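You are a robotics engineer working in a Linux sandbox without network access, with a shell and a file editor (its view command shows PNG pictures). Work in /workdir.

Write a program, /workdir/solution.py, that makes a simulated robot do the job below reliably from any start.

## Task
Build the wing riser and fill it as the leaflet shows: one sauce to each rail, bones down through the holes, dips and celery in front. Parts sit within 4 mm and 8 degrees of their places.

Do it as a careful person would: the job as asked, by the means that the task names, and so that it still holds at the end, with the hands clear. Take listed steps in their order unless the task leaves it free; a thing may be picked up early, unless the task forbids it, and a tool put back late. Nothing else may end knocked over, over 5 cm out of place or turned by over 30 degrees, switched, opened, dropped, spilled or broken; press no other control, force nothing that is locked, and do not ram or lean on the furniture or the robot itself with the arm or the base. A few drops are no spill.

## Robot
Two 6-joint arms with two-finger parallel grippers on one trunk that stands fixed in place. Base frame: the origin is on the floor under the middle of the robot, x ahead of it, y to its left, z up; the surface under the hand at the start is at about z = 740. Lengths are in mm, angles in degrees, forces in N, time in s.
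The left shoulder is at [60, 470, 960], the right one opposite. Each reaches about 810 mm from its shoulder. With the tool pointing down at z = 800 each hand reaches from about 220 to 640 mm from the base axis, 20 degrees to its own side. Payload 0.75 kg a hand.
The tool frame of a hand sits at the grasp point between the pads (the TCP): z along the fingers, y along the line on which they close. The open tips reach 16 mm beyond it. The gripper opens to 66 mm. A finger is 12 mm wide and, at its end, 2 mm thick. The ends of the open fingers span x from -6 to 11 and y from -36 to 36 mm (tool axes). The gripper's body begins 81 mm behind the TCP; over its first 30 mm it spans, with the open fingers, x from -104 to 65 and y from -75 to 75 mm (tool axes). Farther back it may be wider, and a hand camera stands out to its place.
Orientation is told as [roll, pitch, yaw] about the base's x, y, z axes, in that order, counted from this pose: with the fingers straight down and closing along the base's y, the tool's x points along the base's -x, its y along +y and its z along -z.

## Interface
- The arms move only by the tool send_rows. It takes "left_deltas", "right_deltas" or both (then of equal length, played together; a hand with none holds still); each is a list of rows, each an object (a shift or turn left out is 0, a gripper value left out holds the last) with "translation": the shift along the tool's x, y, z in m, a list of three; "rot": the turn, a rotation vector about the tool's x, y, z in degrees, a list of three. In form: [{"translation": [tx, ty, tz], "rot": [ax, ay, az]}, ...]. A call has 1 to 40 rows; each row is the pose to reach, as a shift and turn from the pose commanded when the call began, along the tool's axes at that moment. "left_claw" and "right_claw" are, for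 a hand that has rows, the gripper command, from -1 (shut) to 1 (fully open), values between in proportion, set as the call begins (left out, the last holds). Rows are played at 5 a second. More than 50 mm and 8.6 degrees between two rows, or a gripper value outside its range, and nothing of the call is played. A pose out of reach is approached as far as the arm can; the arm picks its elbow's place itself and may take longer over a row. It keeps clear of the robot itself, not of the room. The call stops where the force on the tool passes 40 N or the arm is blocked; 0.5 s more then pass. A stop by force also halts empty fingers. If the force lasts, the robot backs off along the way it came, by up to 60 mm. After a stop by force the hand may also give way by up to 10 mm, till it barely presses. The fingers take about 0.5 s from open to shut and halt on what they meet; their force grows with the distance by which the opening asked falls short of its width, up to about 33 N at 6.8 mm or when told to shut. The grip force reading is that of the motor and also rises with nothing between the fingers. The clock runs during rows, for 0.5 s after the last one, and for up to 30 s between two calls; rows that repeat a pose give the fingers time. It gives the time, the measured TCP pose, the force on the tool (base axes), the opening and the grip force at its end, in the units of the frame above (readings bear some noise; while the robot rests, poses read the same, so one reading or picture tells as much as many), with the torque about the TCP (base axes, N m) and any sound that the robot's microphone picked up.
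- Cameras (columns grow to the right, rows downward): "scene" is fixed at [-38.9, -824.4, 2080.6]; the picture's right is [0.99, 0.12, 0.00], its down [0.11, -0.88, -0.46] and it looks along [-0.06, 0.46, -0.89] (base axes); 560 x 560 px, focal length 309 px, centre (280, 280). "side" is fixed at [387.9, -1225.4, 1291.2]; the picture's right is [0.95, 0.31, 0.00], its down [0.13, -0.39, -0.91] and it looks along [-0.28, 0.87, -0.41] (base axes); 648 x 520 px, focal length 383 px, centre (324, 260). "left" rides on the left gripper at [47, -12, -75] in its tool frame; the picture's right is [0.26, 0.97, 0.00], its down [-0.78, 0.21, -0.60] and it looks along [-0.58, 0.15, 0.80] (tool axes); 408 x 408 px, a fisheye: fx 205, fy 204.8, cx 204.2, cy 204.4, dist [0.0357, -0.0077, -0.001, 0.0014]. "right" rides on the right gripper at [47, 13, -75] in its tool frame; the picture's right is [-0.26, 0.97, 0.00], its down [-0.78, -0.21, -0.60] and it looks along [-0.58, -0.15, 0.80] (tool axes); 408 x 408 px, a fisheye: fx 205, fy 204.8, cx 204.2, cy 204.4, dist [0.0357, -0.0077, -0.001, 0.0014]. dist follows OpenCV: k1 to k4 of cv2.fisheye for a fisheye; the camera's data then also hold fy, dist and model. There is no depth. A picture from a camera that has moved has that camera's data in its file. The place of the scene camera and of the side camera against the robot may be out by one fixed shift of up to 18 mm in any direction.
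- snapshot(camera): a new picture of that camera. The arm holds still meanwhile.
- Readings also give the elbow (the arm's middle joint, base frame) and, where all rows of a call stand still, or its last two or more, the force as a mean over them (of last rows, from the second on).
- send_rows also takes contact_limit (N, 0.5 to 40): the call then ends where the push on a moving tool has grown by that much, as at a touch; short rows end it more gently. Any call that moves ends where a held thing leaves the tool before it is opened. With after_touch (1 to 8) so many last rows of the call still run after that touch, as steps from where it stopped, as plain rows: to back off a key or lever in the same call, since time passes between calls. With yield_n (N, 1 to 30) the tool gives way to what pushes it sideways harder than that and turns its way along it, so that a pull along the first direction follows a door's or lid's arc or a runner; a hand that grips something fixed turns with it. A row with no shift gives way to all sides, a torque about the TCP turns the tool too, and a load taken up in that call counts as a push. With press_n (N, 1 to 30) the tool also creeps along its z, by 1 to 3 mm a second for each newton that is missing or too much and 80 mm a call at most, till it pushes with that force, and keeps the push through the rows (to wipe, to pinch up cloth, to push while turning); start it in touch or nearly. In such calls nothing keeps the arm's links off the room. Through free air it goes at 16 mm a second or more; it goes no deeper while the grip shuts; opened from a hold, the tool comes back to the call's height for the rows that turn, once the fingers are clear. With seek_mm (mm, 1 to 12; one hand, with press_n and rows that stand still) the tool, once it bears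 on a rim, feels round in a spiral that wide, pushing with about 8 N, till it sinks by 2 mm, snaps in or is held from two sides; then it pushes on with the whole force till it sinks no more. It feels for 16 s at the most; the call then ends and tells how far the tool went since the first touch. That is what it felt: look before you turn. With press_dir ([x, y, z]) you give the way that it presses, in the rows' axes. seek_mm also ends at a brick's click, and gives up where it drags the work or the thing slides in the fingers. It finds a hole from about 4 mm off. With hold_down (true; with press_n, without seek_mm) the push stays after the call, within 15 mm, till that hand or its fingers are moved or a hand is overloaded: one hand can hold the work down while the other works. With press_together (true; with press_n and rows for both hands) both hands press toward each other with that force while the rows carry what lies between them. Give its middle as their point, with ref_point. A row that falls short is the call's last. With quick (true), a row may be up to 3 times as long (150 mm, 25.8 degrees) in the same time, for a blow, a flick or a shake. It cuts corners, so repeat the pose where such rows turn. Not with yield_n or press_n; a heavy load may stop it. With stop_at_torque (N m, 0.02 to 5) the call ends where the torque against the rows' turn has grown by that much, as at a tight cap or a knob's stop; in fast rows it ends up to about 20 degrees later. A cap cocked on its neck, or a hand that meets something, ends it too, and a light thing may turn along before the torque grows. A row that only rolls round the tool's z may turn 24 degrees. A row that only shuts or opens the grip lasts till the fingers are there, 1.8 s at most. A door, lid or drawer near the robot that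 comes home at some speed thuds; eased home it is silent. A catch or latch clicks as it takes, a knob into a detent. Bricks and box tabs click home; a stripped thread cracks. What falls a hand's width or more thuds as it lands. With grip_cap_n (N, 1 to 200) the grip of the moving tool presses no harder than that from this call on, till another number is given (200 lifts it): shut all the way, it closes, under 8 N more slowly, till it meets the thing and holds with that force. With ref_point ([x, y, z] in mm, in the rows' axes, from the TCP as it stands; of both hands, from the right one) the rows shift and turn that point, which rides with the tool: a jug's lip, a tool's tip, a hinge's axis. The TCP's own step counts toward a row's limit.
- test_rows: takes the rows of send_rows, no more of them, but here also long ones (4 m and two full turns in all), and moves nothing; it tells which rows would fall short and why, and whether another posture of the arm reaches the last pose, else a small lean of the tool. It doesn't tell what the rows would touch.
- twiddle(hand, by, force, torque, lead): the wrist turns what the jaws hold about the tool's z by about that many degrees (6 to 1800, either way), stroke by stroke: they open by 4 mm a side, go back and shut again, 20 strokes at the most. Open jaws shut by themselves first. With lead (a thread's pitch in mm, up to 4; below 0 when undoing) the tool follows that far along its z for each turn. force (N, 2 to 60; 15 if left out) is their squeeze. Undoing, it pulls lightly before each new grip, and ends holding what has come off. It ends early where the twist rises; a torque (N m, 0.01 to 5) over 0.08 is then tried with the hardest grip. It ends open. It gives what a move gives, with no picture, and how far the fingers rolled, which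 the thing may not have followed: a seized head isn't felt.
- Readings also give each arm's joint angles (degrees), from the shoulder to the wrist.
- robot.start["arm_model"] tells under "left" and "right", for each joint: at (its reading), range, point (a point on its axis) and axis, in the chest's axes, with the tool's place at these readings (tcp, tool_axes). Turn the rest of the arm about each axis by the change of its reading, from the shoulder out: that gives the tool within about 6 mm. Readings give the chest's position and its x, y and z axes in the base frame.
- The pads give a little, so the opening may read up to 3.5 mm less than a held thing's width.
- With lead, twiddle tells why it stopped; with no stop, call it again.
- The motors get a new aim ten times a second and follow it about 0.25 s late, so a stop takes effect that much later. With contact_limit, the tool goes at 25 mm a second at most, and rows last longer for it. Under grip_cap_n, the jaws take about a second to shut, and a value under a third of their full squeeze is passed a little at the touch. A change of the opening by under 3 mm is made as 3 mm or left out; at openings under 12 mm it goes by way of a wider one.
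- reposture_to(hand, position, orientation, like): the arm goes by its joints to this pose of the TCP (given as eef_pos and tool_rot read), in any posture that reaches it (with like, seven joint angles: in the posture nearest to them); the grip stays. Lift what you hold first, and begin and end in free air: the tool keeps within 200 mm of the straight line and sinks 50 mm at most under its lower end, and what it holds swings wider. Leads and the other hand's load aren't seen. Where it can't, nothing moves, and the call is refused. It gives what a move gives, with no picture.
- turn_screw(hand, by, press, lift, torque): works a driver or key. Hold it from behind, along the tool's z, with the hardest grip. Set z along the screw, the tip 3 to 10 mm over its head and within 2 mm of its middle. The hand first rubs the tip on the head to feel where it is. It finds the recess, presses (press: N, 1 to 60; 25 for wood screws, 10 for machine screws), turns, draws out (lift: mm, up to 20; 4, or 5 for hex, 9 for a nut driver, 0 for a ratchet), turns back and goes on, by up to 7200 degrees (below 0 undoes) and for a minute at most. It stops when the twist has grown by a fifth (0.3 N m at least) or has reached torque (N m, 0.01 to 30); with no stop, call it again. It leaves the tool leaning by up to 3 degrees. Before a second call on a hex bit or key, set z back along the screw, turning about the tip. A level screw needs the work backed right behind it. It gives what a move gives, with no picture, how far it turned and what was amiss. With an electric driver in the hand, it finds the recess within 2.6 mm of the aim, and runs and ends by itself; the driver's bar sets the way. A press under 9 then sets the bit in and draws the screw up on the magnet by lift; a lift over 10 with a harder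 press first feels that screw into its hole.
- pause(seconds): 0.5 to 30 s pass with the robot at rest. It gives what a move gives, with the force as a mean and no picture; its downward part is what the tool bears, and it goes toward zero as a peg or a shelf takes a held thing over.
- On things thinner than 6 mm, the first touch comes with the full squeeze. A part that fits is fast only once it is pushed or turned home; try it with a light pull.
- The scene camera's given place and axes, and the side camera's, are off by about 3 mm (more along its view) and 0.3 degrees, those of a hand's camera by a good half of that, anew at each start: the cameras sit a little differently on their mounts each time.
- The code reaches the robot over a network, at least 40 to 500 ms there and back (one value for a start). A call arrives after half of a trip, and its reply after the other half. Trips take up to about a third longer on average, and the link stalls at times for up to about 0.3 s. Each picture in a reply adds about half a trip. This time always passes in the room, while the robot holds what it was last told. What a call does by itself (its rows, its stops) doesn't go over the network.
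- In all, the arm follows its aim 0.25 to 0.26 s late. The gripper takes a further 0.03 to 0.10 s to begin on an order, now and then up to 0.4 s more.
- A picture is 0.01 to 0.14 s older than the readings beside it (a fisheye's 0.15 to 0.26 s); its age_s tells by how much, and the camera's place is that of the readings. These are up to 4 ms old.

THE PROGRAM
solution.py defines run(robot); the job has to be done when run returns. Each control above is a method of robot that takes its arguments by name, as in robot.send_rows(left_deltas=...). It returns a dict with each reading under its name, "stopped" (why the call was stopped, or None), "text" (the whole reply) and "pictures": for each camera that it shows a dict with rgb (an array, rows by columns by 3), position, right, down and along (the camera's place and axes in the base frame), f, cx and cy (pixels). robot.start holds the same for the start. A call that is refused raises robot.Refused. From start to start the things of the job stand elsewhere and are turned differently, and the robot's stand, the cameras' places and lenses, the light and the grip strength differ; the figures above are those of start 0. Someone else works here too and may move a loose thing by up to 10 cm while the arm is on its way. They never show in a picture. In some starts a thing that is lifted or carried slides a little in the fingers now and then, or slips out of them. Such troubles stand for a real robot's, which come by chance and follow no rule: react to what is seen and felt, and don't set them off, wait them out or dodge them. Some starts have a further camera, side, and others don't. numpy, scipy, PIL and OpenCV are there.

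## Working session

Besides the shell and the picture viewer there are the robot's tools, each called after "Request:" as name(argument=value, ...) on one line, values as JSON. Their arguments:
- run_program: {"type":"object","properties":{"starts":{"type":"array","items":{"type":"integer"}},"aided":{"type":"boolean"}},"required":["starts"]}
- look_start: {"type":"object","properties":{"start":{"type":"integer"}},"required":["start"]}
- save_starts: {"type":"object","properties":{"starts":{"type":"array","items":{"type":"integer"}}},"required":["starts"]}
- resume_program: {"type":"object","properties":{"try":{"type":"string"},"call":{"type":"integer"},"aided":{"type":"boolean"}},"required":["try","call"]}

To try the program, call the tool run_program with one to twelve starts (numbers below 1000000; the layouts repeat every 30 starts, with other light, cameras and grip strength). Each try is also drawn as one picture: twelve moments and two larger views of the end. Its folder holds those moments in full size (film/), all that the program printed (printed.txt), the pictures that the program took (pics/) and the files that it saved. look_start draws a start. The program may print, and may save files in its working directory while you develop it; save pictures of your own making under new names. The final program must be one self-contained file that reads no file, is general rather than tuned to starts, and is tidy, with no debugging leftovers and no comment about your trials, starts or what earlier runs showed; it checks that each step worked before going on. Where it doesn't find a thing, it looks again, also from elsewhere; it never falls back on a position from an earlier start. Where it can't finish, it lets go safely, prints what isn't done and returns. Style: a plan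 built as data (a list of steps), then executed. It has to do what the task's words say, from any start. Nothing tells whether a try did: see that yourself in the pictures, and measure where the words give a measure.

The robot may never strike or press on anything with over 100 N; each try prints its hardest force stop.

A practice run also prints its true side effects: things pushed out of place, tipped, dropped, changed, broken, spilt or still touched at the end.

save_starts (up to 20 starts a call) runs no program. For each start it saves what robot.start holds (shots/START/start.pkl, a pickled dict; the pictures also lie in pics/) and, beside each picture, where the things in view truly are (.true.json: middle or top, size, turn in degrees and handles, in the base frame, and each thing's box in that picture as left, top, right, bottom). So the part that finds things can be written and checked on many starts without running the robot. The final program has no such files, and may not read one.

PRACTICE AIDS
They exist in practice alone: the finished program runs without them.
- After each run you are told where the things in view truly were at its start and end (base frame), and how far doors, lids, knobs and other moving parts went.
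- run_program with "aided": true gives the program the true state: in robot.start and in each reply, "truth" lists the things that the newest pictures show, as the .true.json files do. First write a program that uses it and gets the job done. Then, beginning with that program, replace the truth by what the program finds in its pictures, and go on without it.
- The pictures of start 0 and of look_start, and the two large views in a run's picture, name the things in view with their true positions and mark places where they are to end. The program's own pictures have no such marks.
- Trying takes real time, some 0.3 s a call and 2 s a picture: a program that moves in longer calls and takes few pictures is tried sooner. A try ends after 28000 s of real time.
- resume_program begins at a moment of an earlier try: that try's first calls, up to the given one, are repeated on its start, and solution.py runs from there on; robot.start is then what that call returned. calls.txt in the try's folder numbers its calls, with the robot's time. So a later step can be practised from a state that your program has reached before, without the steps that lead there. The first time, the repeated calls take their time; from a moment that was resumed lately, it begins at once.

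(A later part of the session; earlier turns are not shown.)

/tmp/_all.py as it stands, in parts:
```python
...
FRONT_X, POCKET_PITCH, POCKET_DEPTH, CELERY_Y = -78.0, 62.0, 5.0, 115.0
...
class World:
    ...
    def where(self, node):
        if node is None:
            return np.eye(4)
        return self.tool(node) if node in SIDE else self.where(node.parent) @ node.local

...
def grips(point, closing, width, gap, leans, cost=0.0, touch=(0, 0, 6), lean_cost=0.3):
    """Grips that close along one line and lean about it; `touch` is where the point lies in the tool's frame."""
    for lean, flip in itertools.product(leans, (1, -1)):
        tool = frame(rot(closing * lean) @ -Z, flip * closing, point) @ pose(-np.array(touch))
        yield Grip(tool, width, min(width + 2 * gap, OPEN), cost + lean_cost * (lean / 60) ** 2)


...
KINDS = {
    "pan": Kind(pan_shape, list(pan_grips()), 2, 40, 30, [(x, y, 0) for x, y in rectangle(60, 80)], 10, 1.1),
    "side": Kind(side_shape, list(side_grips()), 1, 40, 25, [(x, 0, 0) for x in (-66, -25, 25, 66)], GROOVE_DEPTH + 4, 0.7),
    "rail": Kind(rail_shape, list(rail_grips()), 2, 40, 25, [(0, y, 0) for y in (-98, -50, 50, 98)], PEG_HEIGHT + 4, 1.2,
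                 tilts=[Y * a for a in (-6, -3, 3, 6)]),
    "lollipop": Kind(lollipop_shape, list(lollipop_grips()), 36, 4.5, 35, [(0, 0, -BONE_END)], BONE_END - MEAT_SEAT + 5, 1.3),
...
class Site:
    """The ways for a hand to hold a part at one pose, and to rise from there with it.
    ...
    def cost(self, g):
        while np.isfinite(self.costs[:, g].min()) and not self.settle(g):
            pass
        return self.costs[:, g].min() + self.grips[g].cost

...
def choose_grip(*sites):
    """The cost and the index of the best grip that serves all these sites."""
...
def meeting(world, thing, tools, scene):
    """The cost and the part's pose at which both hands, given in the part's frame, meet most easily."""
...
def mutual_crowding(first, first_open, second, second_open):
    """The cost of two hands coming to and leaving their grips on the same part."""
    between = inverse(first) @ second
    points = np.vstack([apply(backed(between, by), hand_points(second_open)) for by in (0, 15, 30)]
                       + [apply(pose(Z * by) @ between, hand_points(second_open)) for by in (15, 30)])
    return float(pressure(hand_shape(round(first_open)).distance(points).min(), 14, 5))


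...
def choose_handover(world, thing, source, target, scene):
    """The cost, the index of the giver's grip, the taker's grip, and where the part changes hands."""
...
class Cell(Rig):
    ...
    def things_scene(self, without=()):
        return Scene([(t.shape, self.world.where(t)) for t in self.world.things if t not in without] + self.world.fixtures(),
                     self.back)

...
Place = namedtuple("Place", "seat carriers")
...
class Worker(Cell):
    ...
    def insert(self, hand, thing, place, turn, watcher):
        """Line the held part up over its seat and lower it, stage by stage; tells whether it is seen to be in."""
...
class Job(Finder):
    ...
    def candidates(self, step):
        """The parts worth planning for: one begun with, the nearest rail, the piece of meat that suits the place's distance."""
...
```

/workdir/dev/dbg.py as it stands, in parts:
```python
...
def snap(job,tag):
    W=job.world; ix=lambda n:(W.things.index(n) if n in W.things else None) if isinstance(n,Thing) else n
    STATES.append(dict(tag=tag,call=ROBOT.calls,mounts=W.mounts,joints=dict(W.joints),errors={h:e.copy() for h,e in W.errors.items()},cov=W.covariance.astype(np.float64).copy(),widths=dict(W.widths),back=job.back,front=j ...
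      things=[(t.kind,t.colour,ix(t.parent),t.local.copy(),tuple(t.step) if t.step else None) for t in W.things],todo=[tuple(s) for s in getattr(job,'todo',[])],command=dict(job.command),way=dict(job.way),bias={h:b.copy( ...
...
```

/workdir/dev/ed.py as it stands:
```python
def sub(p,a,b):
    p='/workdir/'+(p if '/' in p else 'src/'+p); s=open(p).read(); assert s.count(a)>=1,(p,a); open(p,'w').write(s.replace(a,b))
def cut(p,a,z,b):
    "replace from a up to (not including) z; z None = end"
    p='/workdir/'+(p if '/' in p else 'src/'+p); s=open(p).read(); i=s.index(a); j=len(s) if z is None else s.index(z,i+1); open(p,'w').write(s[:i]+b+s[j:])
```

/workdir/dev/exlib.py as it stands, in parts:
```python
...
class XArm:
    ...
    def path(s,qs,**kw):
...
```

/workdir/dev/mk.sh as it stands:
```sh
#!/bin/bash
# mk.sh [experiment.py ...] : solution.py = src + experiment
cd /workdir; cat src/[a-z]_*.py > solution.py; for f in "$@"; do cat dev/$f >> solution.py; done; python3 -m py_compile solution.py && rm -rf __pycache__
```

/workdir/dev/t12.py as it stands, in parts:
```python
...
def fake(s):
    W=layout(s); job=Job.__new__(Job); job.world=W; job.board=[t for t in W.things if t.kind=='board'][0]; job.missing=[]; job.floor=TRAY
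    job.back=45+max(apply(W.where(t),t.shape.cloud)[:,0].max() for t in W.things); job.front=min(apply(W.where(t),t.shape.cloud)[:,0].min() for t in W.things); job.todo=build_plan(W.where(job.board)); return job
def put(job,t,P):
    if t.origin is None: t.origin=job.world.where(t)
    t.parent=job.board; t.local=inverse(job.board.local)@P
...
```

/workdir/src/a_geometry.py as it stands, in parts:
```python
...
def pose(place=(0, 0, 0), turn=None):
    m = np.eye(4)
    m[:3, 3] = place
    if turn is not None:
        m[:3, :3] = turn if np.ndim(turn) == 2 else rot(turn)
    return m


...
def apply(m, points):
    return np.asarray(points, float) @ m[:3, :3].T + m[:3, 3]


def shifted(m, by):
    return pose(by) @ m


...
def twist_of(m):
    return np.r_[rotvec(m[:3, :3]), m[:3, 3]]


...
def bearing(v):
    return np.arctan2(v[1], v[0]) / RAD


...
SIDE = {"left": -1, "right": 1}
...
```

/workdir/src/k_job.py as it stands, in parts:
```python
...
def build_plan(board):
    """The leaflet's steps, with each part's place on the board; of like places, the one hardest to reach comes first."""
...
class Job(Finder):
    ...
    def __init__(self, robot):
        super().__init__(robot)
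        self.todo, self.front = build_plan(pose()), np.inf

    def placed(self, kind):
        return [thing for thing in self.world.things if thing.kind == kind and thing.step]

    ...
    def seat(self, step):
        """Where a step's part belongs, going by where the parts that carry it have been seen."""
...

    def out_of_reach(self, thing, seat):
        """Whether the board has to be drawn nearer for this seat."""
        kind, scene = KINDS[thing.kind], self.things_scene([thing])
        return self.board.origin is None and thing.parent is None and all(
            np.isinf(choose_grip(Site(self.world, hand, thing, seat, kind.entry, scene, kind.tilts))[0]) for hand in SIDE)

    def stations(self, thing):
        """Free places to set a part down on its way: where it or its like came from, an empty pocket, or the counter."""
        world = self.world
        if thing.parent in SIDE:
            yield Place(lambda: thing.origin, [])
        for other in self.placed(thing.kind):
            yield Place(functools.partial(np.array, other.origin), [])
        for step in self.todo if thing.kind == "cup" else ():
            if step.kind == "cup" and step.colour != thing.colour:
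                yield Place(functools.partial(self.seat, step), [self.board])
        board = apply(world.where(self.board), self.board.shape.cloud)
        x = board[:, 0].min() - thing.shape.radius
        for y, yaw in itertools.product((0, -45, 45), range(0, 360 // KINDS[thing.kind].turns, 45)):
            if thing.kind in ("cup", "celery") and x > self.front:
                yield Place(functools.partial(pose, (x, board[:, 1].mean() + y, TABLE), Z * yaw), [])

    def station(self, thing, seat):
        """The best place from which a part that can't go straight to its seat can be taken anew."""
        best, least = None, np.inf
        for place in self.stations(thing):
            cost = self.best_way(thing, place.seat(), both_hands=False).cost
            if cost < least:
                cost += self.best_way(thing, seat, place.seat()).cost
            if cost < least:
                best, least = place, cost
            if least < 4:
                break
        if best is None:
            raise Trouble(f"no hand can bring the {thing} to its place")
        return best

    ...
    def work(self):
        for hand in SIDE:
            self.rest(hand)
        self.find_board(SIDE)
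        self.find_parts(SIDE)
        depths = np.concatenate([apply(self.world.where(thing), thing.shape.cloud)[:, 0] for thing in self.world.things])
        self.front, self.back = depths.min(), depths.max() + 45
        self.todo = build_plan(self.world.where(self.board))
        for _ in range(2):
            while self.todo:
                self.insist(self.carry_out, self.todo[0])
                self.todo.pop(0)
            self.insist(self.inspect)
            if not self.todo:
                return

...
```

```bash
cd /workdir; python3 - <<'EOF'
import sys; sys.path.insert(0,'/workdir/dev')
from ed import *
sub('k_job.py','''        for other in self.placed(thing.kind):
            yield Place(functools.partial(np.array, other.origin), [])
''','''        for other in self.placed(thing.kind):
            if other.origin is not None:
                yield Place(other.origin.copy, [])
''')
sub('k_job.py','yield Place(lambda: thing.origin, [])','yield Place(thing.origin.copy, [])')
sub('k_job.py','Place(lambda: thing.origin, [])','Place(thing.origin.copy, [])')
EOF
cd dev; (FROM=15 python3 t12.py 4 18 0 1 14 22 23 > /tmp/o1 & FROM=15 python3 t12.py 15 16 11 12 17 26 21 > /tmp/o2; wait; cat /tmp/o1 /tmp/o2)
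cat > /tmp/a.py <<'EOF'
import sys; sys.path.insert(0,'/workdir/dev')
from t12 import *
for s in (4,18):
    job=fake(s); W=job.world
    print(s,'front',job.front,'back',job.back)
    for t in W.things:
        if t.kind in('board','cup','celery'): print(t,W.where(t)[:3,3],bearing(W.where(t)[:3,0]))
    for st in job.todo[15:]: print(st.kind,st.colour,job.seat(st)[:3,3])
EOF
python3 /tmp/a.py
```

```text
 4 XX  XX  XX  | rl6 rl4 5s
18 R0  R0  R0  | <bXX R1  8s
 0 R0  R0  R0  | rl3 R1  3s
 1 R0  R0  R0  | rl4 R1  3s
14 R0  R0  R0  | R2  R1  2s
22 R0  R0  R0  | rl4 R1  3s
23 R0  R0  R0  | rl5 R1  2s
15 [R0 P[444. 116.]]L0 R0  R0  | rl2 R1  3s
16 [R0 P[454. 116.]]L0 R0  R0  | rl2 R1  4s
11 R1  R0  R0  | rl2 R1  2s
12 R1  R0  R0  | rl2 R1  2s
17 R1  R0  R0  | rl2 R1  2s
26 R1  R0  R0  | rl2 R1  2s
21 R0  R0  R0  | rl2 R1  3s
4 front 350.0 back 695.0
board [502.   3. 760.] -89.0
red cup [ 385.67 -383.56  744.  ] 0.0
pale cup [ 455.67 -383.56  744.  ] 0.0
green cup [ 525.67 -383.56  744.  ] 0.0
celery [ 611.67 -365.56  744.  ] 0.0
celery [ 611.67 -405.56  744.  ] 0.0
cup pale [562.63  82.07 755.  ]
cup red [500.64  80.99 755.  ]
cup green [438.65  79.91 755.  ]
celery None [615.62  83.   755.  ]
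celery None [385.66  78.98 755.  ]
18 front 350.0 back 695.0
board [493. -43. 760.] -1.0
red cup [ 385.12 -443.33  744.  ] 2.0
pale cup [ 455.08 -440.88  744.  ] 2.0
green cup [ 525.03 -438.44  744.  ] 2.0
celery [ 610.35 -417.45  744.  ] 2.0
celery [ 611.75 -457.43  744.  ] 2.0
cup pale [416.09  20.35 755.  ]
cup red [415.01 -41.64 755.  ]
cup green [ 413.93 -103.63  755.  ]
celery None [417.02  73.34 755.  ]
celery None [ 413.   -156.62  755.  ]
```

Request:
look_start(start=34)

```text
time: 0.0
left_eef_pos: [328.9, 130.8, 1026.5]
left_tool_rot: [1.0, 0.7, -0.2]
left_ft_force: [0.3, 0.3, 0.3]
left_ft_torque: [0.0, -0.02, 0.02]
left_gripper_width: 66.0
left_finger_force: 0.1
left_joint angles: [51.6, 15.5, 0.0, 75.9, 0.0, 89.9, 51.3]
left_elbow: [144.9, 362.1, 1233.0]
right_eef_pos: [331.4, -120.9, 1003.0]
right_tool_rot: [-0.9, 0.8, 0.3]
right_ft_force: [0.2, -0.4, -0.2]
right_ft_torque: [0.03, 0.02, -0.01]
right_gripper_width: 66.0
right_finger_force: 0.0
right_joint angles: [52.1, 17.6, 0.0, 77.3, 0.1, 86.4, 51.8]
right_elbow: [151.0, -353.9, 1228.0]
chest position: [-0.1, 0.2, 959.9]
chest axes: [[1.0, 0.0, 0.0], [0.0, 1.0, 0.0], [0.0, 0.0, 1.0]]
pictures: runs/018_start34/pics/000_scene.png, runs/018_start34/pics/000_right.png, runs/018_start34/pics/000_left.png, runs/018_start34/pics/000_side.png
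```

View /workdir/runs/018_start34/pics/000_scene.png

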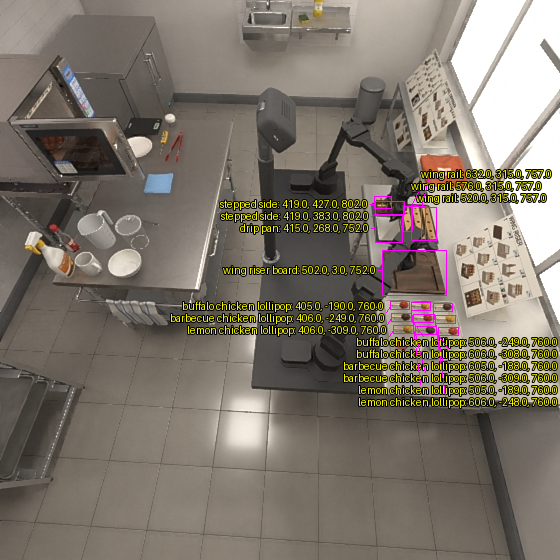

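View /workdir/runs/018_start34/pics/000_side.png

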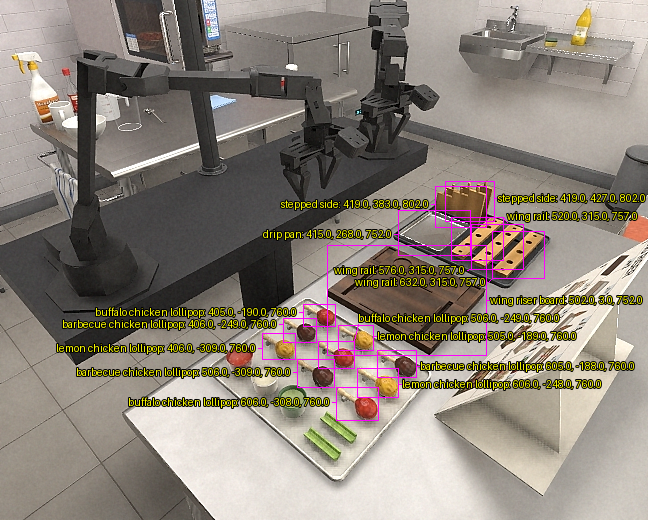

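```bash
cd /workdir/dev; cat > /tmp/a.py <<'EOF'
import sys; sys.path.insert(0,'/workdir/dev')
from t12 import *
for s in (0,18):
    job=fake(s); W=job.world
    for i in range(18):
        step=job.todo[0]; t=job.candidates(step)[0]; put(job,t,job.seat(step)); t.step=step; job.todo.pop(0)
    step=job.todo[0]; seat=job.seat(step); t=job.candidates(step)[0]; kind=KINDS['celery']; scene=job.things_scene([t])
    src=Site(W,'right',t,W.where(t),25,scene); tg=Site(W,'left',t,shifted(seat,Z*kind.drop),kind.entry-kind.drop,scene,kind.tilts)
    for name,S in (('src',src),('tgt',tg)):
        rows={}
        for g,grip in enumerate(S.grips):
            c=S.cost(g)-grip.cost
            x=round(apply(grip.pose,12*Z)[0]); lean=round(np.degrees(np.arctan2(-grip.pose[0,2],-grip.pose[2,2]))); flip=grip.pose[1,1]>0
            if c<9 and x in(-25,0): rows.setdefault((x,flip),[]).append('%d:%.1f'%(lean,c))
        for k in sorted(rows): print(s,name,k,' '.join(rows[k][::2]))
    c,g,tk,m=choose_handover(W,t,src,tg,scene); print(c)
    if tk:
        print(twist_of(src.grips[g].pose),src.cost(g),twist_of(tk.pose),mutual_crowding(src.grips[g].pose,28,tk.pose,28),meeting(W,t,{'right':src.grips[g].pose,'left':tk.pose},scene)[0])
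EOF
python3 /tmp/a.py
```

```text
0 src (-25, np.False_) -40:1.5 -32:1.0 -24:0.6 -16:1.2 -8:1.5
0 src (-25, np.True_) -8:1.5 0:0.6 8:0.6 16:1.4 24:0.9 32:0.6 40:1.6
0 src (0, np.False_) -40:1.5 -32:0.8 -24:0.8 -16:1.3 0:1.9 8:1.5
0 src (0, np.True_) -8:1.5 0:1.9 16:1.3 24:0.8 32:0.8 40:1.5
0 tgt (-25, np.False_) -48:1.4 -40:0.2 -32:0.3 -24:0.4 -16:0.5 -8:0.6 0:0.6 8:1.5
0 tgt (-25, np.True_) -8:1.5 0:0.6 8:0.6 16:0.5 24:0.4 32:0.8
0 tgt (0, np.False_) -48:1.4 -40:0.2 -32:0.3 -24:0.4 -16:0.5 -8:0.6 0:0.6 8:1.5
0 tgt (0, np.True_) -8:1.5 0:0.6 8:0.6 16:0.5 24:0.4 32:0.3 40:0.2 48:1.4
2.5870178876447936
[171.19   0.    55.62 -25.05   0.    16.71] 1.5555814672045885 [  -0.   -136.     -0.     26.34   -0.     15.63] 0.0 -0.13249630430486775
18 src (-25, np.True_) -8:1.5 0:0.6 8:1.2
18 src (0, np.False_) 4:2.1
18 src (0, np.True_) -8:1.5
18 tgt (-25, np.False_) -48:1.4 -40:0.2 -32:0.3 -24:0.4 -16:0.5 -8:0.6 0:0.6 8:1.5
18 tgt (-25, np.True_) -8:1.5 0:0.6 8:0.6 16:0.5 24:0.4 32:0.8
18 tgt (0, np.False_) -48:1.4 -40:0.2 -32:0.3 -24:0.4 -16:0.5 -8:0.6 0:0.6 8:1.5
18 tgt (0, np.True_) -8:1.5 0:0.6 8:0.6 16:0.5 24:0.4 32:0.3 40:0.2 48:1.4
inf
```

```bash
cd /workdir; python3 - <<'EOF'
import sys; sys.path.insert(0,'/workdir/dev')
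from ed import *
cut('k_job.py','    def out_of_reach','    def station(self','''    def out_of_reach(self, thing, seat):
        """Whether the board has to be drawn nearer for this rail's seat."""
        kind, scene = KINDS[thing.kind], self.things_scene([thing])
        return thing.kind == "rail" and self.board.origin is None and thing.parent is None and all(
            np.isinf(choose_grip(Site(self.world, hand, thing, seat, kind.entry, scene, kind.tilts))[0]) for hand in SIDE)

    def stations(self, thing):
        """Free places to set a part down on its way: where it or its like came from, or at the board's front."""
        def on_board(place):
            return Place(lambda: self.world.where(self.board) @ place, [self.board])

        if thing.parent in SIDE:
            yield Place(thing.origin.copy, [])
        for step in self.todo if thing.kind == "cup" else ():
            if step.kind == "cup" and step.colour != thing.colour:
                yield on_board(step.place)
            if step.kind == "celery":
                yield from (on_board(shifted(step.place, (x, 0, POCKET_DEPTH))) for x in (0, -15, 15))
        for other in self.placed("cup" if thing.kind == "celery" else thing.kind):
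            for yaw in (0, 45, 90, 135) if thing.kind == "celery" else (0,):
                if other.origin is not None:
                    yield Place((other.origin @ pose(turn=Z * yaw)).copy, [])

''')
sub('k_job.py','''        self.todo, self.front = build_plan(pose()), np.inf
''','''        self.todo = build_plan(pose())
''')
sub('k_job.py','''        depths = np.concatenate([apply(self.world.where(thing), thing.shape.cloud)[:, 0] for thing in self.world.things])
        self.front, self.back = depths.min(), depths.max() + 45
''','''        self.back = max(apply(self.world.where(thing), thing.shape.cloud)[:, 0].max() for thing in self.world.things) + 45
''')
sub('dev/dbg.py','front=job.front,','')
EOF
cd dev; (FROM=15 python3 t12.py 4 18 0 1 > /tmp/o1 & FROM=15 python3 t12.py 15 22 23 > /tmp/o2; wait; cat /tmp/o1 /tmp/o2)
```

```text
 4 [R0 P[386.  79.]]L0 [R0 P[386.  79.]]L0 [R0 P[386.  79.]]L0 | rl6 rl4 8s
18 R0  R0  R0  | [R1 T[ 385. -443.]]R1 R1  3s
 0 R0  R0  R0  | rl3 R1  3s
 1 R0  R0  R0  | rl4 R1  3s
15 [R0 P[444. 116.]]L0 R0  R0  | rl2 R1  3s
22 R0  R0  R0  | rl4 R1  3s
23 R0  R0  R0  | rl5 R1  2s
```

```bash
cd /workdir; dev/mk.sh dbg.py
```

```text
(no output)
```

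Request:
run_program(starts=[30,42,34,48])

```text
start 30: the program ran to its end; ended at 765 s after 659 calls; force stops 0; side effects: none; picture: runs/019_start30/film.png
truly, at the start (base frame, mm): wing riser board middle [499.0, 7.0, 752.0], turned -93.0 degrees; drip pan middle [415.0, 268.0, 752.0], turned -90.0 degrees; stepped side middle [419.0, 427.0, 802.0], turned -90.0 degrees; stepped side middle [419.0, 383.0, 802.0], turned -90.0 degrees; wing rail middle [520.0, 315.0, 757.0], turned -90.0 degrees; buffalo chicken lollipop middle [501.0, -248.0, 760.0], turned -92.0 degrees; buffalo chicken lollipop middle [599.0, -312.0, 760.0], turned -92.0 degrees; buffalo chicken lollipop middle [404.0, -184.0, 760.0], turned -92.0 degrees; wing rail middle [576.0, 315.0, 757.0], turned -90.0 degrees; barbecue chicken lollipop middle [603.0, -192.0, 760.0], turned -92.0 degrees; barbecue chicken lollipop middle [401.0, -244.0, 760.0], turned -92.0 degrees; barbecue chicken lollipop middle [499.0, -308.0, 760.0], turned -92.0 degrees; wing rail middle [632.0, 315.0, 757.0], turned -90.0 degrees; lemon chicken lollipop middle [399.0, -304.0, 760.0], turned -92.0 degrees; lemon chicken lollipop middle [503.0, -188.0, 760.0], turned -92.0 degrees; lemon chicken lollipop middle [601.0, -251.0, 760.0], turned -92.0 degrees
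truly, at the end (base frame, mm): wing riser board middle [502.0, 9.0, 752.0], turned -92.0 degrees; drip pan middle [543.0, 6.0, 768.0], turned 88.0 degrees; stepped side middle [546.0, 106.0, 806.0], turned -92.0 degrees; stepped side middle [538.0, -90.0, 806.0], turned -92.0 degrees; wing rail middle [497.0, 9.0, 815.0], turned 88.0 degrees; buffalo chicken lollipop middle [501.0, -248.0, 760.0], turned -92.0 degrees; buffalo chicken lollipop middle [599.0, -312.0, 760.0], turned -92.0 degrees; buffalo chicken lollipop middle [404.0, -185.0, 760.0], turned -92.0 degrees; wing rail middle [542.0, 7.0, 835.0], turned -92.0 degrees; barbecue chicken lollipop middle [603.0, -192.0, 760.0], turned -92.0 degrees; barbecue chicken lollipop middle [401.0, -244.0, 760.0], turned -92.0 degrees; barbecue chicken lollipop middle [499.0, -308.0, 760.0], turned -92.0 degrees; wing rail middle [588.0, 6.0, 855.0], turned -92.0 degrees; lemon chicken lollipop middle [585.0, -52.0, 857.0], turned -57.0 degrees; lemon chicken lollipop middle [588.0, 6.0, 857.0], turned -95.0 degrees; lemon chicken lollipop middle [591.0, 64.0, 857.0], turned 29.0 degrees
Stopped: no hand can bring the yellow lollipop to its place.
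Not done: yellow lollipop, brown lollipop, brown lollipop, brown lollipop, red lollipop, red lollipop, red lollipop, pale cup, red cup, green cup, celery, celery.
c659 p284 t765 cpu85 ['5:the side is not where it was', "8:the right hand can't reach [575. -50. 940.]", "8:the right hand can't reach [588. -55. 938.]", "8:the right hand can't reach [587. -56. 939.]", '8:no hand can bring the yellow lollipop to its place', '8:no hand can bring the yellow lollipop to its place', '8:no hand can bring the yellow lollipop to its place']

start 42: the program ran to its end; ended at 466 s after 417 calls; force stops 0; side effects: none; picture: runs/019_start42/film.png
truly, at the start (base frame, mm): wing riser board middle [558.0, 57.0, 752.0], turned -92.0 degrees; drip pan middle [465.0, 328.0, 752.0], turned -93.0 degrees; stepped side middle [477.0, 486.0, 802.0], turned -93.0 degrees; stepped side middle [475.0, 442.0, 802.0], turned -93.0 degrees; wing rail middle [572.0, 369.0, 757.0], turned -93.0 degrees; buffalo chicken lollipop middle [545.0, -217.0, 760.0], turned -89.0 degrees; buffalo chicken lollipop middle [646.0, -275.0, 760.0], turned -89.0 degrees; buffalo chicken lollipop middle [443.0, -160.0, 760.0], turned -89.0 degrees; wing rail middle [628.0, 367.0, 757.0], turned -93.0 degrees; barbecue chicken lollipop middle [643.0, -155.0, 760.0], turned -89.0 degrees; barbecue chicken lollipop middle [445.0, -219.0, 760.0], turned -89.0 degrees; barbecue chicken lollipop middle [546.0, -277.0, 760.0], turned -89.0 degrees; wing rail middle [684.0, 364.0, 757.0], turned -93.0 degrees; lemon chicken lollipop middle [446.0, -279.0, 760.0], turned -89.0 degrees; lemon chicken lollipop middle [543.0, -157.0, 760.0], turned -89.0 degrees; lemon chicken lollipop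 middle [645.0, -214.0, 760.0], turned -89.0 degrees
truly, at the end (base frame, mm): wing riser board middle [558.0, 57.0, 752.0], turned -92.0 degrees; drip pan middle [599.0, 54.0, 768.0], turned 88.0 degrees; stepped side middle [594.0, -42.0, 806.0], turned -92.0 degrees; stepped side middle [601.0, 153.0, 806.0], turned -92.0 degrees; wing rail middle [552.0, 56.0, 815.0], turned 88.0 degrees; buffalo chicken lollipop middle [545.0, -217.0, 760.0], turned -89.0 degrees; buffalo chicken lollipop middle [646.0, -275.0, 760.0], turned -89.0 degrees; buffalo chicken lollipop middle [443.0, -160.0, 760.0], turned -89.0 degrees; wing rail middle [647.0, 365.0, 757.0], turned -96.0 degrees; barbecue chicken lollipop middle [643.0, -155.0, 760.0], turned -89.0 degrees; barbecue chicken lollipop middle [445.0, -219.0, 760.0], turned -89.0 degrees; barbecue chicken lollipop middle [546.0, -277.0, 760.0], turned -89.0 degrees; wing rail middle [687.0, 363.0, 757.0], turned -95.0 degrees; lemon chicken lollipop middle [446.0, -279.0, 760.0], turned -89.0 degrees; lemon chicken lollipop middle [543.0, -157.0, 760.0], turned -89.0 degrees; lemon chicken lollipop middle [645.0, -214.0, 760.0], turned -89.0 degrees
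Stopped: the rail is not where it was.
Not done: rail, rail, yellow lollipop, yellow lollipop, yellow lollipop, brown lollipop, brown lollipop, brown lollipop, red lollipop, red lollipop, red lollipop, pale cup, red cup, green cup, celery, celery.
c417 p139 t466 cpu49 ['4:the rail is not where it was', '4:the rail is not where it was', '4:the rail is not where it was', '4:the left arm was stopped: it fell short', '4:the rail is not where it was', '4:the left arm was stopped: it fell short']

start 34: the program ran to its end; ended at 544 s after 403 calls; force stops 0; side effects: none; picture: runs/019_start34/film.png
truly, at the start (base frame, mm): wing riser board middle [502.0, 3.0, 752.0], turned -179.0 degrees; drip pan middle [415.0, 268.0, 752.0], turned -90.0 degrees; stepped side middle [419.0, 427.0, 802.0], turned -90.0 degrees; stepped side middle [419.0, 383.0, 802.0], turned -90.0 degrees; wing rail middle [520.0, 315.0, 757.0], turned -90.0 degrees; buffalo chicken lollipop middle [506.0, -249.0, 760.0], turned -90.0 degrees; buffalo chicken lollipop middle [606.0, -308.0, 760.0], turned -90.0 degrees; buffalo chicken lollipop middle [405.0, -190.0, 760.0], turned -90.0 degrees; wing rail middle [576.0, 315.0, 757.0], turned -90.0 degrees; barbecue chicken lollipop middle [605.0, -188.0, 760.0], turned -90.0 degrees; barbecue chicken lollipop middle [406.0, -249.0, 760.0], turned -90.0 degrees; barbecue chicken lollipop middle [506.0, -309.0, 760.0], turned -90.0 degrees; wing rail middle [632.0, 315.0, 757.0], turned -90.0 degrees; lemon chicken lollipop middle [406.0, -309.0, 760.0], turned -90.0 degrees; lemon chicken lollipop middle [505.0, -189.0, 760.0], turned -90.0 degrees; lemon chicken lollipop middle [606.0, -248.0, 760.0], turned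 -90.0 degrees
truly, at the end (base frame, mm): wing riser board middle [501.0, 4.0, 752.0], turned -179.0 degrees; drip pan middle [502.0, -38.0, 768.0], turned -179.0 degrees; stepped side middle [497.0, 115.0, 764.0], turned 72.0 degrees; stepped side middle [404.0, -39.0, 806.0], turned -179.0 degrees; wing rail middle [529.0, 317.0, 757.0], turned -90.0 degrees; buffalo chicken lollipop middle [506.0, -249.0, 760.0], turned -90.0 degrees; buffalo chicken lollipop middle [606.0, -308.0, 760.0], turned -90.0 degrees; buffalo chicken lollipop middle [405.0, -190.0, 760.0], turned -90.0 degrees; wing rail middle [585.0, 317.0, 757.0], turned -89.0 degrees; barbecue chicken lollipop middle [605.0, -188.0, 760.0], turned -90.0 degrees; barbecue chicken lollipop middle [406.0, -249.0, 760.0], turned -90.0 degrees; barbecue chicken lollipop middle [506.0, -309.0, 760.0], turned -90.0 degrees; wing rail middle [640.0, 318.0, 757.0], turned -89.0 degrees; lemon chicken lollipop middle [406.0, -309.0, 760.0], turned -90.0 degrees; lemon chicken lollipop middle [505.0, -189.0, 760.0], turned -90.0 degrees; lemon chicken lollipop middle [606.0, -248.0, 760.0], turned -90.0 degrees
Stopped: the side is not where it was.
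Not done: side, rail, rail, rail, yellow lollipop, yellow lollipop, yellow lollipop, brown lollipop, brown lollipop, brown lollipop, red lollipop, red lollipop, red lollipop, pale cup, red cup, green cup, celery, celery.
c403 p122 t544 cpu67 ['2:the side is not where it was', '2:the left arm was stopped: stopped in row 23 (left hand): the held thin', '2:the side is not where it was', '2:the side is not where it was', '2:the side is not where it was', '2:the side is not where it was']

start 48: the program ran to its end; ended at 1810 s after 1462 calls; force stops 0; side effects: none; picture: runs/019_start48/film.png
truly, at the start (base frame, mm): wing riser board middle [493.0, -43.0, 752.0], turned -91.0 degrees; drip pan middle [415.0, 218.0, 752.0], turned -90.0 degrees; stepped side middle [419.0, 377.0, 802.0], turned -90.0 degrees; stepped side middle [419.0, 333.0, 802.0], turned -90.0 degrees; wing rail middle [520.0, 265.0, 757.0], turned -90.0 degrees; buffalo chicken lollipop middle [500.0, -304.0, 760.0], turned -88.0 degrees; buffalo chicken lollipop middle [602.0, -362.0, 760.0], turned -88.0 degrees; buffalo chicken lollipop middle [399.0, -247.0, 760.0], turned -88.0 degrees; wing rail middle [576.0, 265.0, 757.0], turned -90.0 degrees; barbecue chicken lollipop middle [599.0, -242.0, 760.0], turned -88.0 degrees; barbecue chicken lollipop middle [400.0, -307.0, 760.0], turned -88.0 degrees; barbecue chicken lollipop middle [502.0, -364.0, 760.0], turned -88.0 degrees; wing rail middle [632.0, 265.0, 757.0], turned -90.0 degrees; lemon chicken lollipop middle [402.0, -367.0, 760.0], turned -88.0 degrees; lemon chicken lollipop middle [499.0, -244.0, 760.0], turned -88.0 degrees; lemon chicken lollipop middle [600.0, -301.0, 760.0], turned -88.0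 degrees
truly, at the end (base frame, mm): wing riser board middle [493.0, -44.0, 752.0], turned -91.0 degrees; drip pan middle [534.0, -46.0, 768.0], turned 89.0 degrees; stepped side middle [535.0, 48.0, 807.0], turned -91.0 degrees; stepped side middle [530.0, -148.0, 807.0], turned -91.0 degrees; wing rail middle [487.0, -50.0, 815.0], turned -92.0 degrees; buffalo chicken lollipop middle [501.0, -300.0, 760.0], turned -89.0 degrees; buffalo chicken lollipop middle [602.0, -359.0, 760.0], turned -89.0 degrees; buffalo chicken lollipop middle [399.0, -242.0, 760.0], turned -89.0 degrees; wing rail middle [532.0, -53.0, 835.0], turned -91.0 degrees; barbecue chicken lollipop middle [519.0, 53.0, 849.0], turned -90.0 degrees; barbecue chicken lollipop middle [499.0, -500.0, 757.0], turned -124.0 degrees; barbecue chicken lollipop middle [534.0, 6.0, 837.0], turned -80.0 degrees; wing rail middle [578.0, -55.0, 855.0], turned -91.0 degrees; lemon chicken lollipop middle [576.0, -112.0, 857.0], turned -87.0 degrees; lemon chicken lollipop middle [578.0, -53.0, 857.0], turned -89.0 degrees; lemon chicken lollipop middle [579.0, 2.0, 857.0], turned 44.0 degrees
Stopped: the rail is not where it was.
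Not done: brown lollipop, brown lollipop, brown lollipop, red lollipop, red lollipop, red lollipop, pale cup, red cup, green cup, celery, celery.
c1462 p518 t1810 cpu192 ['5:the side is not where it was', '9:the brown lollipop is not where it was', '9:the brown lollipop is not where it was', "9:the right hand can't reach [540.  15. 915.]", '9:the right arm was stopped: stopped in row 12 (right hand): the held th', '9:no hand can bring the brown lollipop to its place', '9:the brown lollipop is not where it was']
```

```bash
cd /workdir; cut -c1-150 runs/019_start30/log.txt | grep -v "hold seen 1 of 2" | head -150
```

```text
  c49 p13 t49 searched, missing 14
  c66 p18 t75 searched, missing []
#0 c68 p18 t83 cpu23 STEP 0 pan None
  c68 p18 t83 pick l cost 0.3 lean 30 at [-62.5   5.5  17.5]
    c79 p21 t96 took w2.5 f31.1 local [ 0.  -0.5 -0.   0.3  0.  -0.7]
  #1 c81 p22 t97 put l cost 0.3 tilt 0
    c91 p26 t113 over w off [ 0.6  2.  10.6] rot [0.2 0.8 0.4] w2.5 F[-5.  5.  0.]
    c94 p28 t116 over w off [1.  0.8 9.4] rot [-0.4  0.3  0.3] w2.5 F[-5.  3.  1.]
    c97 p30 t119 over w off [-0.1 -0.3  9.1] rot [0.  0.1 0.2] w2.5 F[-5.  4.  0.]
    c100 p32 t120 DOWN w off [ 1.4 -2.7  4.4] rot [-1.  -0.7  0.2] w2.5 F[-3.  3.  3.]
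    c106 p36 t125 over w off [-0.9  1.1 13.9] rot [-0.  -0.   0.1] w2.5 F[-5.  4. -0.]
    c109 p38 t128 over w off [ 0.2 -0.5  9.6] rot [ 0.2  0.4 -0.1] w2.5 F[-6.  4.  0.]
    c112 p40 t130 DOWN w off [ 4.4 -4.4  4.8] rot [-0.9 -0.8  0.3] w2.5 F[-0.  1.  2.]
    c118 p44 t135 over w off [ 0.6 -0.3 13.5] rot [-0.2 -0.1 -0.1] w2.5 F[-4.  4.  0.]
    c121 p46 t137 DOWN w off [ 1.  -0.8  1.3] rot [-0.4 -0.2  0. ] w2.5 F[-4.  5.  4.]
    c127 p48 t146 free off [ 0.8 -0.9  0.4] rot [-0.2  1.  -0. ] w21.5 F[ 4. -4. -1.]
#2 c127 p48 t146 cpu29 STEP 1 side None
  c127 p48 t146 pick l cost 2.7 lean 36 at [39.5  0.  86.5]
    c137 p51 t158 took w8.2 f30.6 local [ 0.  -0.1 -0.  -1.2  0.  -0.9]
  #3 c139 p52 t159 over cost 2.6 at [-15.7   0.   63.5]
    c153 p56 t178 took w8.0 f31.3 local [-0.   0.  -0.   0.7 -0.   0.4]
  #4 c159 p58 t185 put r cost 0.1 tilt 0
    c169 p62 t201 over w off [ 0.3 -2.4 18.5] rot [-0.5  0.5 -0.3] w8.0 F[-2. -3.  1.]
    c172 p64 t204 over w off [-0.1 -0.6 15. ] rot [ 0.6  0.4 -0.1] w8.0 F[-2. -3.  2.]
    c175 p66 t206 DOWN w off [ 0.3  0.7 10. ] rot [-0.1 -0.4  0. ] w8.0 F[-5. -5.  6.]
    c178 p68 t208 DOWN w off [0.8 1.  8.3] rot [-0.2 -1.6 -0.2] w8.0 F[-7. -6.  9.]
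    c184 p72 t212 over w off [-0.   0.5 18.5] rot [-0.1 -0.4 -0.1] w8.0 F[-2. -3.  1.]
    c187 p74 t214 DOWN w off [ 0.3  0.9 10.7] rot [ 0.2 -0.2  0.1] w8.0 F[-4. -6.  5.]
    c190 p76 t216 DOWN w off [ 0.4  1.4 10.6] rot [ 0.2  0.4 -0.1] w8.0 F[-7. -7. 11.]
    c196 p80 t221 over w off [ 0.4 -0.5 18.4] rot [-0.1 -0.3 -0.1] w8.0 F[-4. -4.  2.]
    c199 p82 t224 over w off [-1.5 -0.1 15.7] rot [0.2 0.3 0.1] w8.0 F[-3. -4.  1.]
    c202 p84 t226 over w off [-0.   0.7 15.9] rot [ 0.3  0.3 -0.1] w8.0 F[-3. -4.  3.]
    c205 p86 t228 DOWN w off [0.1 0.2 5.5] rot [ 0.3 -0.  -0. ] w8.0 F[-2. -4.  1.]
    c208 p88 t230 DOWN w off [0.3 0.3 0.3] rot [ 0.2 -0.2 -0.2] w8.0 F[-5. -6.  6.]
    c214 p90 t238 free off [-0.5  0.2 -0. ] rot [ 0.4  0.4 -0.2] w25.0 F[ 3.  2. -2.]
#5 c214 p90 t238 cpu36 STEP 2 side None
  c214 p90 t238 pick l cost 0.0 lean 12 at [-11.2   0.   67.5]
    c228 p93 t256 took w8.0 f31.7 local [ 0.   0.1 -0.   0.3 -0.  -0. ]
  #6 c230 p94 t258 put l cost 0.0 tilt 0
    c240 p98 t274 over w off [ 0.9  1.6 20.8] rot [-0.2 -0.2  0.2] w8.0 F[ 1. -2.  1.]
    c243 p100 t277 over w off [ 0.6  0.6 16.8] rot [ 0.1  0.1 -0.1] w8.0 F[ 2. -1.  1.]
    c246 p102 t280 over w off [-1.1 -1.2 16.5] rot [-0.1 -0.3 -0. ] w8.0 F[ 1. -0.  1.]
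    c249 p104 t284 over w off [ 0.2  1.1 14.2] rot [0.1 0.3 0.2] w8.0 F[ 1. -0.  0.]
    c252 p106 t287 over w off [ 0.6  0.  16.7] rot [-0.2 -0.1 -0. ] w8.0 F[ 1. -1.  1.]
    c255 p108 t289 DOWN w off [-0.7  0.4  5.7] rot [0.4 0.2 0.1] w8.0 F[-1.  1.  1.]
    c258 p110 t291 DOWN w off [ 0.  -0.4  0.8] rot [ 0.5  0.  -0.1] w8.0 F[ 2. -1.  6.]
  TEXT 263 test_rows right hand would fall short: row 4, 5, 6 (row 4: the arm would meet the robot's body; short by 18.0 mm and 2.0 degrees; another p
    c266 p112 t304 free off [0.4 0.2 0.7] rot [-0.   0.2  0. ] w25.0 F[ 5. -3. -2.]
#7 c266 p112 t304 cpu41 STEP 3 rail None
  c266 p112 t304 pick l cost 0.1 lean 30 at [ 0.   4.  11.9]
    c276 p115 t315 took w35.2 f31.0 local [-0.  -0.4  0.  -0.7 -0.   0.7]
  #8 c278 p116 t316 put l cost 0.0 tilt 0
    c289 p120 t339 over w off [ 1.3 -1.3 24.5] rot [-0.2  0.   0.1] w35.2 F[ 1. -1.  2.]
    c292 p122 t342 over w off [ 0.3  0.3 20.2] rot [-0.2 -0.   0.1] w35.2 F[ 1. -0.  2.]
    c295 p124 t344 DOWN w off [ 0.  -0.3  9.5] rot [-0.1  0.1  0. ] w35.2 F[ 1. -1.  1.]
    c298 p126 t346 DOWN w off [-0.1 -1.7  0.8] rot [-0.1 -0.1  0.4] w35.2 F[ 2. -2.  4.]
    c305 p128 t358 free off [ 0.1 -0.4  0.5] rot [-0.   0.1  0.3] w46.2 F[ 5. -3. -2.]
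#9 c305 p128 t358 cpu46 STEP 4 rail None
  c305 p128 t358 pick l cost 0.4 lean 36 at [ 0.  34.7 11.5]
    c317 p131 t371 took w35.0 f30.9 local [ 0.  -0.1 -0.  -0.3 -0.  -0.7]
  #10 c319 p132 t373 put l cost 0.1 tilt 0
    c329 p136 t388 over w off [ 0.5 -0.2 21.1] rot [ 0.4 -0.2  0.3] w35.0 F[ 1. -1.  1.]
    c332 p138 t390 DOWN w off [-1.6 -0.8  4. ] rot [-0.1  0.2  0.1] w35.0 F[ 3. -2.  0.]
    c335 p140 t392 DOWN w off [-0.8 -1.4  0.4] rot [-0.2  0.5  0.3] w35.0 F[ 2. -2.  4.]
    c341 p142 t401 free off [-0.7 -0.6  0.3] rot [-0.1  0.   0.2] w46.0 F[ 7. -4. -1.]
#11 c341 p142 t401 cpu49 STEP 5 rail None
  c341 p142 t401 pick l cost 5.9 lean 12 at [ 0.  16.7 12.8]
    c353 p145 t414 took w35.2 f30.9 local [-0.  -0.1 -0.   0.2 -0.  -0.5]
  #12 c355 p146 t416 over cost 3.7 at [ -0.  -67.6   7.5]
    c369 p150 t439 took w35.0 f30.9 local [ 0.   0.  -0.  -0.5  0.   1. ]
  #13 c375 p152 t446 put r cost 0.1 tilt 0
    c384 p156 t458 over w off [-0.7 -0.4 22.8] rot [0.  0.1 0.2] w35.0 F[-5. -2.  1.]
    c387 p158 t460 DOWN w off [ 0.6 -0.3 12. ] rot [ 0.1 -0.2  0.2] w35.0 F[-4. -2.  1.]
    c390 p160 t462 DOWN w off [ 0.6 -0.5  0.9] rot [-0.1 -0.   0.1] w35.0 F[-7. -3.  3.]
  #14 c390 p160 t462 TROUBLE the side is not where it was
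#15 c417 p168 t496 cpu58 STEP 5 rail None
  #16 c417 p168 t496 put r cost 0.3 tilt 0
    c426 p172 t505 over w off [ 2.  -1.5 22.9] rot [ 0.   0.1 -0.5] w35.0 F[-6. -3.  0.]
    c429 p174 t508 over w off [-0.3  0.4 19.5] rot [ 0.  -0.   0.1] w35.0 F[-6. -2.  2.]
    c432 p176 t510 DOWN w off [-0.2  0.9 10.7] rot [ 0.2 -0.2  0.2] w35.0 F[-5. -2.  1.]
    c435 p178 t512 DOWN w off [-0.2  0.9  1.3] rot [0.2 0.  0.1] w35.0 F[-7. -3.  4.]
    c441 p180 t521 free off [-0.2  0.4  0.5] rot [-0.1  0.5  0.2] w46.0 F[ 5.  2. -2.]
#17 c441 p180 t521 cpu60 STEP 6 lollipop yellow
  c441 p180 t521 pick r cost 0.7 lean 17 at [-5.6 -1.   1.9]
    c451 p183 t537 took w32.2 f5.8 local [-0.  -0.4  0.  -1.4 -0.  -2.6]
  #18 c453 p184 t539 put r cost 0.0 tilt 0
    c463 p188 t554 over w off [-0.3 -0.1 52. ] rot [-0.3 -0.3  0.1] w32.0 F[1. 2. 2.]
    c466 p190 t556 DOWN w off [-0.7 -0.2 36. ] rot [-0.3  0.3  0. ] w32.0 F[-2. -1.  1.]
    c469 p192 t558 DOWN w off [-0.1  0.7 23.5] rot [0.4 0.6 0.2] w32.0 F[-1. -1.  1.]
    c472 p194 t561 DOWN w off [-0.1 -0.6 11. ] rot [ 0.6 -0.1 -0.4] w32.0 F[-0. -2.  1.]
    c475 p196 t563 DOWN w off [-0.3  0.6  0.4] rot [ 0.5 -0.9  0.2] w31.8 F[ 1. -0.  4.]
    c481 p198 t572 free off [-0.2  1.6  0.8] rot [ 0.8 -0.7  0.3] w47.0 F[ 3.  4. -1.]
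#19 c481 p198 t572 cpu65 STEP 7 lollipop yellow
  c481 p198 t572 pick r cost 2.5 lean 34 at [ -8.7   0.  -42. ]
    c491 p201 t584 took w8.0 f7.1 local [-0.   0.2 -0.   2.1 -0.  -2. ]
  #20 c493 p202 t586 over cost 2.2 at [3.5 0.  4.9]
    c507 p206 t608 took w32.5 f5.7 local [ 0.  -0.2  0.  -0.8  0.  -0. ]
  #21 c513 p208 t617 put l cost 0.0 tilt 0
    c523 p212 t631 over w off [-0.5 -0.8 51.3] rot [ 0.5 -0.1  0.2] w33.2 F[ 2. -1.  2.]
    c526 p214 t635 over w off [ 0.   1.3 43.6] rot [-0.1 -0.6  0.3] w33.2 F[ 3. -2.  1.]
    c529 p216 t638 over w off [-0.1 -1.2 49.4] rot [ 0.5  0.3 -0.1] w33.2 F[ 2. -2.  2.]
    c532 p218 t642 over w off [ 0.1  0.9 46.9] rot [-0.1  0.   0.1] w33.2 F[ 4. -2.  1.]
    c535 p220 t644 DOWN w off [ 0.4  0.1 42. ] rot [ 0.   0.1 -0. ] w33.2 F[ 2. -1.  2.]
    c538 p222 t646 DOWN w off [-0.2  1.2 28.6] rot [-0.   1.3 -0.1] w33.2 F[ 1. -0.  1.]
    c541 p224 t648 DOWN w off [-0.   3.3 11.1] rot [ 0.3 -1.4  0.1] w33.2 F[-7.  5. -1.]
    c547 p228 t653 over w off [-1.2  0.7 47.6] rot [0.2 0.1 0. ] w33.2 F[ 4. -4.  1.]
    c550 p230 t656 over w off [ 0.   0.6 51.3] rot [-0.3  0.1 -0.2] w33.2 F[ 3. -1.  2.]
    c553 p232 t658 DOWN w off [ 1.  -0.  43.1] rot [-0.1  0.4  0.5] w33.2 F[-0. -0.  2.]
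    c556 p234 t660 DOWN w off [ 1.7 -0.  29.6] rot [-0.   0.8  0.1] w33.2 F[-2.  0.  1.]
    c559 p236 t662 DOWN w off [ 0.   0.2 15.6] rot [ 0.2  0.1 -0.1] w33.2 F[ 1. -1.  2.]
    c562 p238 t664 DOWN w off [ 1.4 -0.4  1.8] rot [ 0.2 -0.5  0. ] w33.2 F[ 1. -1.  1.]
    c569 p240 t674 free off [-0.7  1.3 -0.1] rot [ 1.6  3.  -0. ] w46.2 F[ 5. -4. -0.]
#22 c569 p240 t674 cpu74 STEP 8 lollipop yellow
  c569 p240 t674 pick r cost 0.0 lean 32 at [-4.9  0.   3.5]
    c581 p243 t688 took w33.5 f5.7 local [-0.  -0.4 -0.   1.  -0.  -1.4]
  #23 c583 p244 t689 put r cost 0.0 tilt 0
    c593 p248 t704 over w off [ 1.6 -2.2 51.3] rot [ 1.2 -0.5 -1.5] w33.5 F[-0. -0.  2.]
    c596 p250 t707 over w off [ 1.  -0.1 49.7] rot [-0.3  0.6 -0.3] w33.5 F[2. 2. 1.]
    c599 p252 t709 DOWN w off [ 7.1 -2.3 35.1] rot [-0.5 -3.8 -1.5] w33.5 F[1. 2. 1.]
    c605 p256 t714 over w off [-2.8 -1.3 50.1] rot [0.6 2.6 0.8] w33.5 F[1. 1. 1.]
    c608 p258 t718 over w off [-0.2  0.8 48.9] rot [0.4 3.1 1.9] w33.5 F[2. 0. 2.]
    c611 p260 t721 over w off [ 4.5 -1.7 51.3] rot [-0.9 -4.3  2.1] w33.5 F[2. 2. 1.]
    c614 p262 t725 over w off [-1.5  0.6 47.6] rot [-0.2 -0.6  0.2] w33.5 F[ 0. -1.  1.]
    c617 p264 t727 DOWN w off [-1.8  1.5 46.8] rot [-0.7 -0.6  0.5] w33.2 F[-5. -5.  6.]
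    c623 p268 t731 over w off [ 1.   0.1 52. ] rot [-0.3  0.3 -0.7] w33.2 F[2. 1. 2.]
    c626 p270 t734 DOWN w off [-1.6  1.6 39.8] rot [ 0.5 -2.  -0.5] w33.0 F[0. 2. 2.]
    c629 p272 t736 DOWN w off [-4.1  4.7 25.3] rot [ -6.6 -35.4   4. ] w33.0 F[-1. -1.  0.]
  #24 c632 p274 t738 TROUBLE the right hand can't reach [575. -50. 940.]
#25 c633 p275 t738 cpu81 STEP 8 lollipop yellow
  #26 c633 p275 t738 put r cost 0.0 tilt 0
  #27 c639 p277 t744 TROUBLE the right hand can't reach [588. -55. 938.]
#28 c640 p278 t744 cpu82 STEP 8 lollipop yellow
  #29 c640 p278 t744 put r cost 0.9 tilt 0
  #30 c646 p280 t748 TROUBLE the right hand can't reach [587. -56. 939.]
#31 c647 p281 t748 cpu83 STEP 8 lollipop yellow
  #32 c647 p281 t748 TROUBLE no hand can bring the yellow lollipop to its place
#33 c648 p282 t748 cpu83 STEP 8 lollipop yellow
  #34 c648 p282 t748 TROUBLE no hand can bring the yellow lollipop to its place
#35 c649 p283 t748 cpu84 STEP 8 lollipop yellow
  #36 c649 p283 t748 TROUBLE no hand can bring the yellow lollipop to its place
#37 c650 p284 t748 cpu84 STEP 8 lollipop yellow
```

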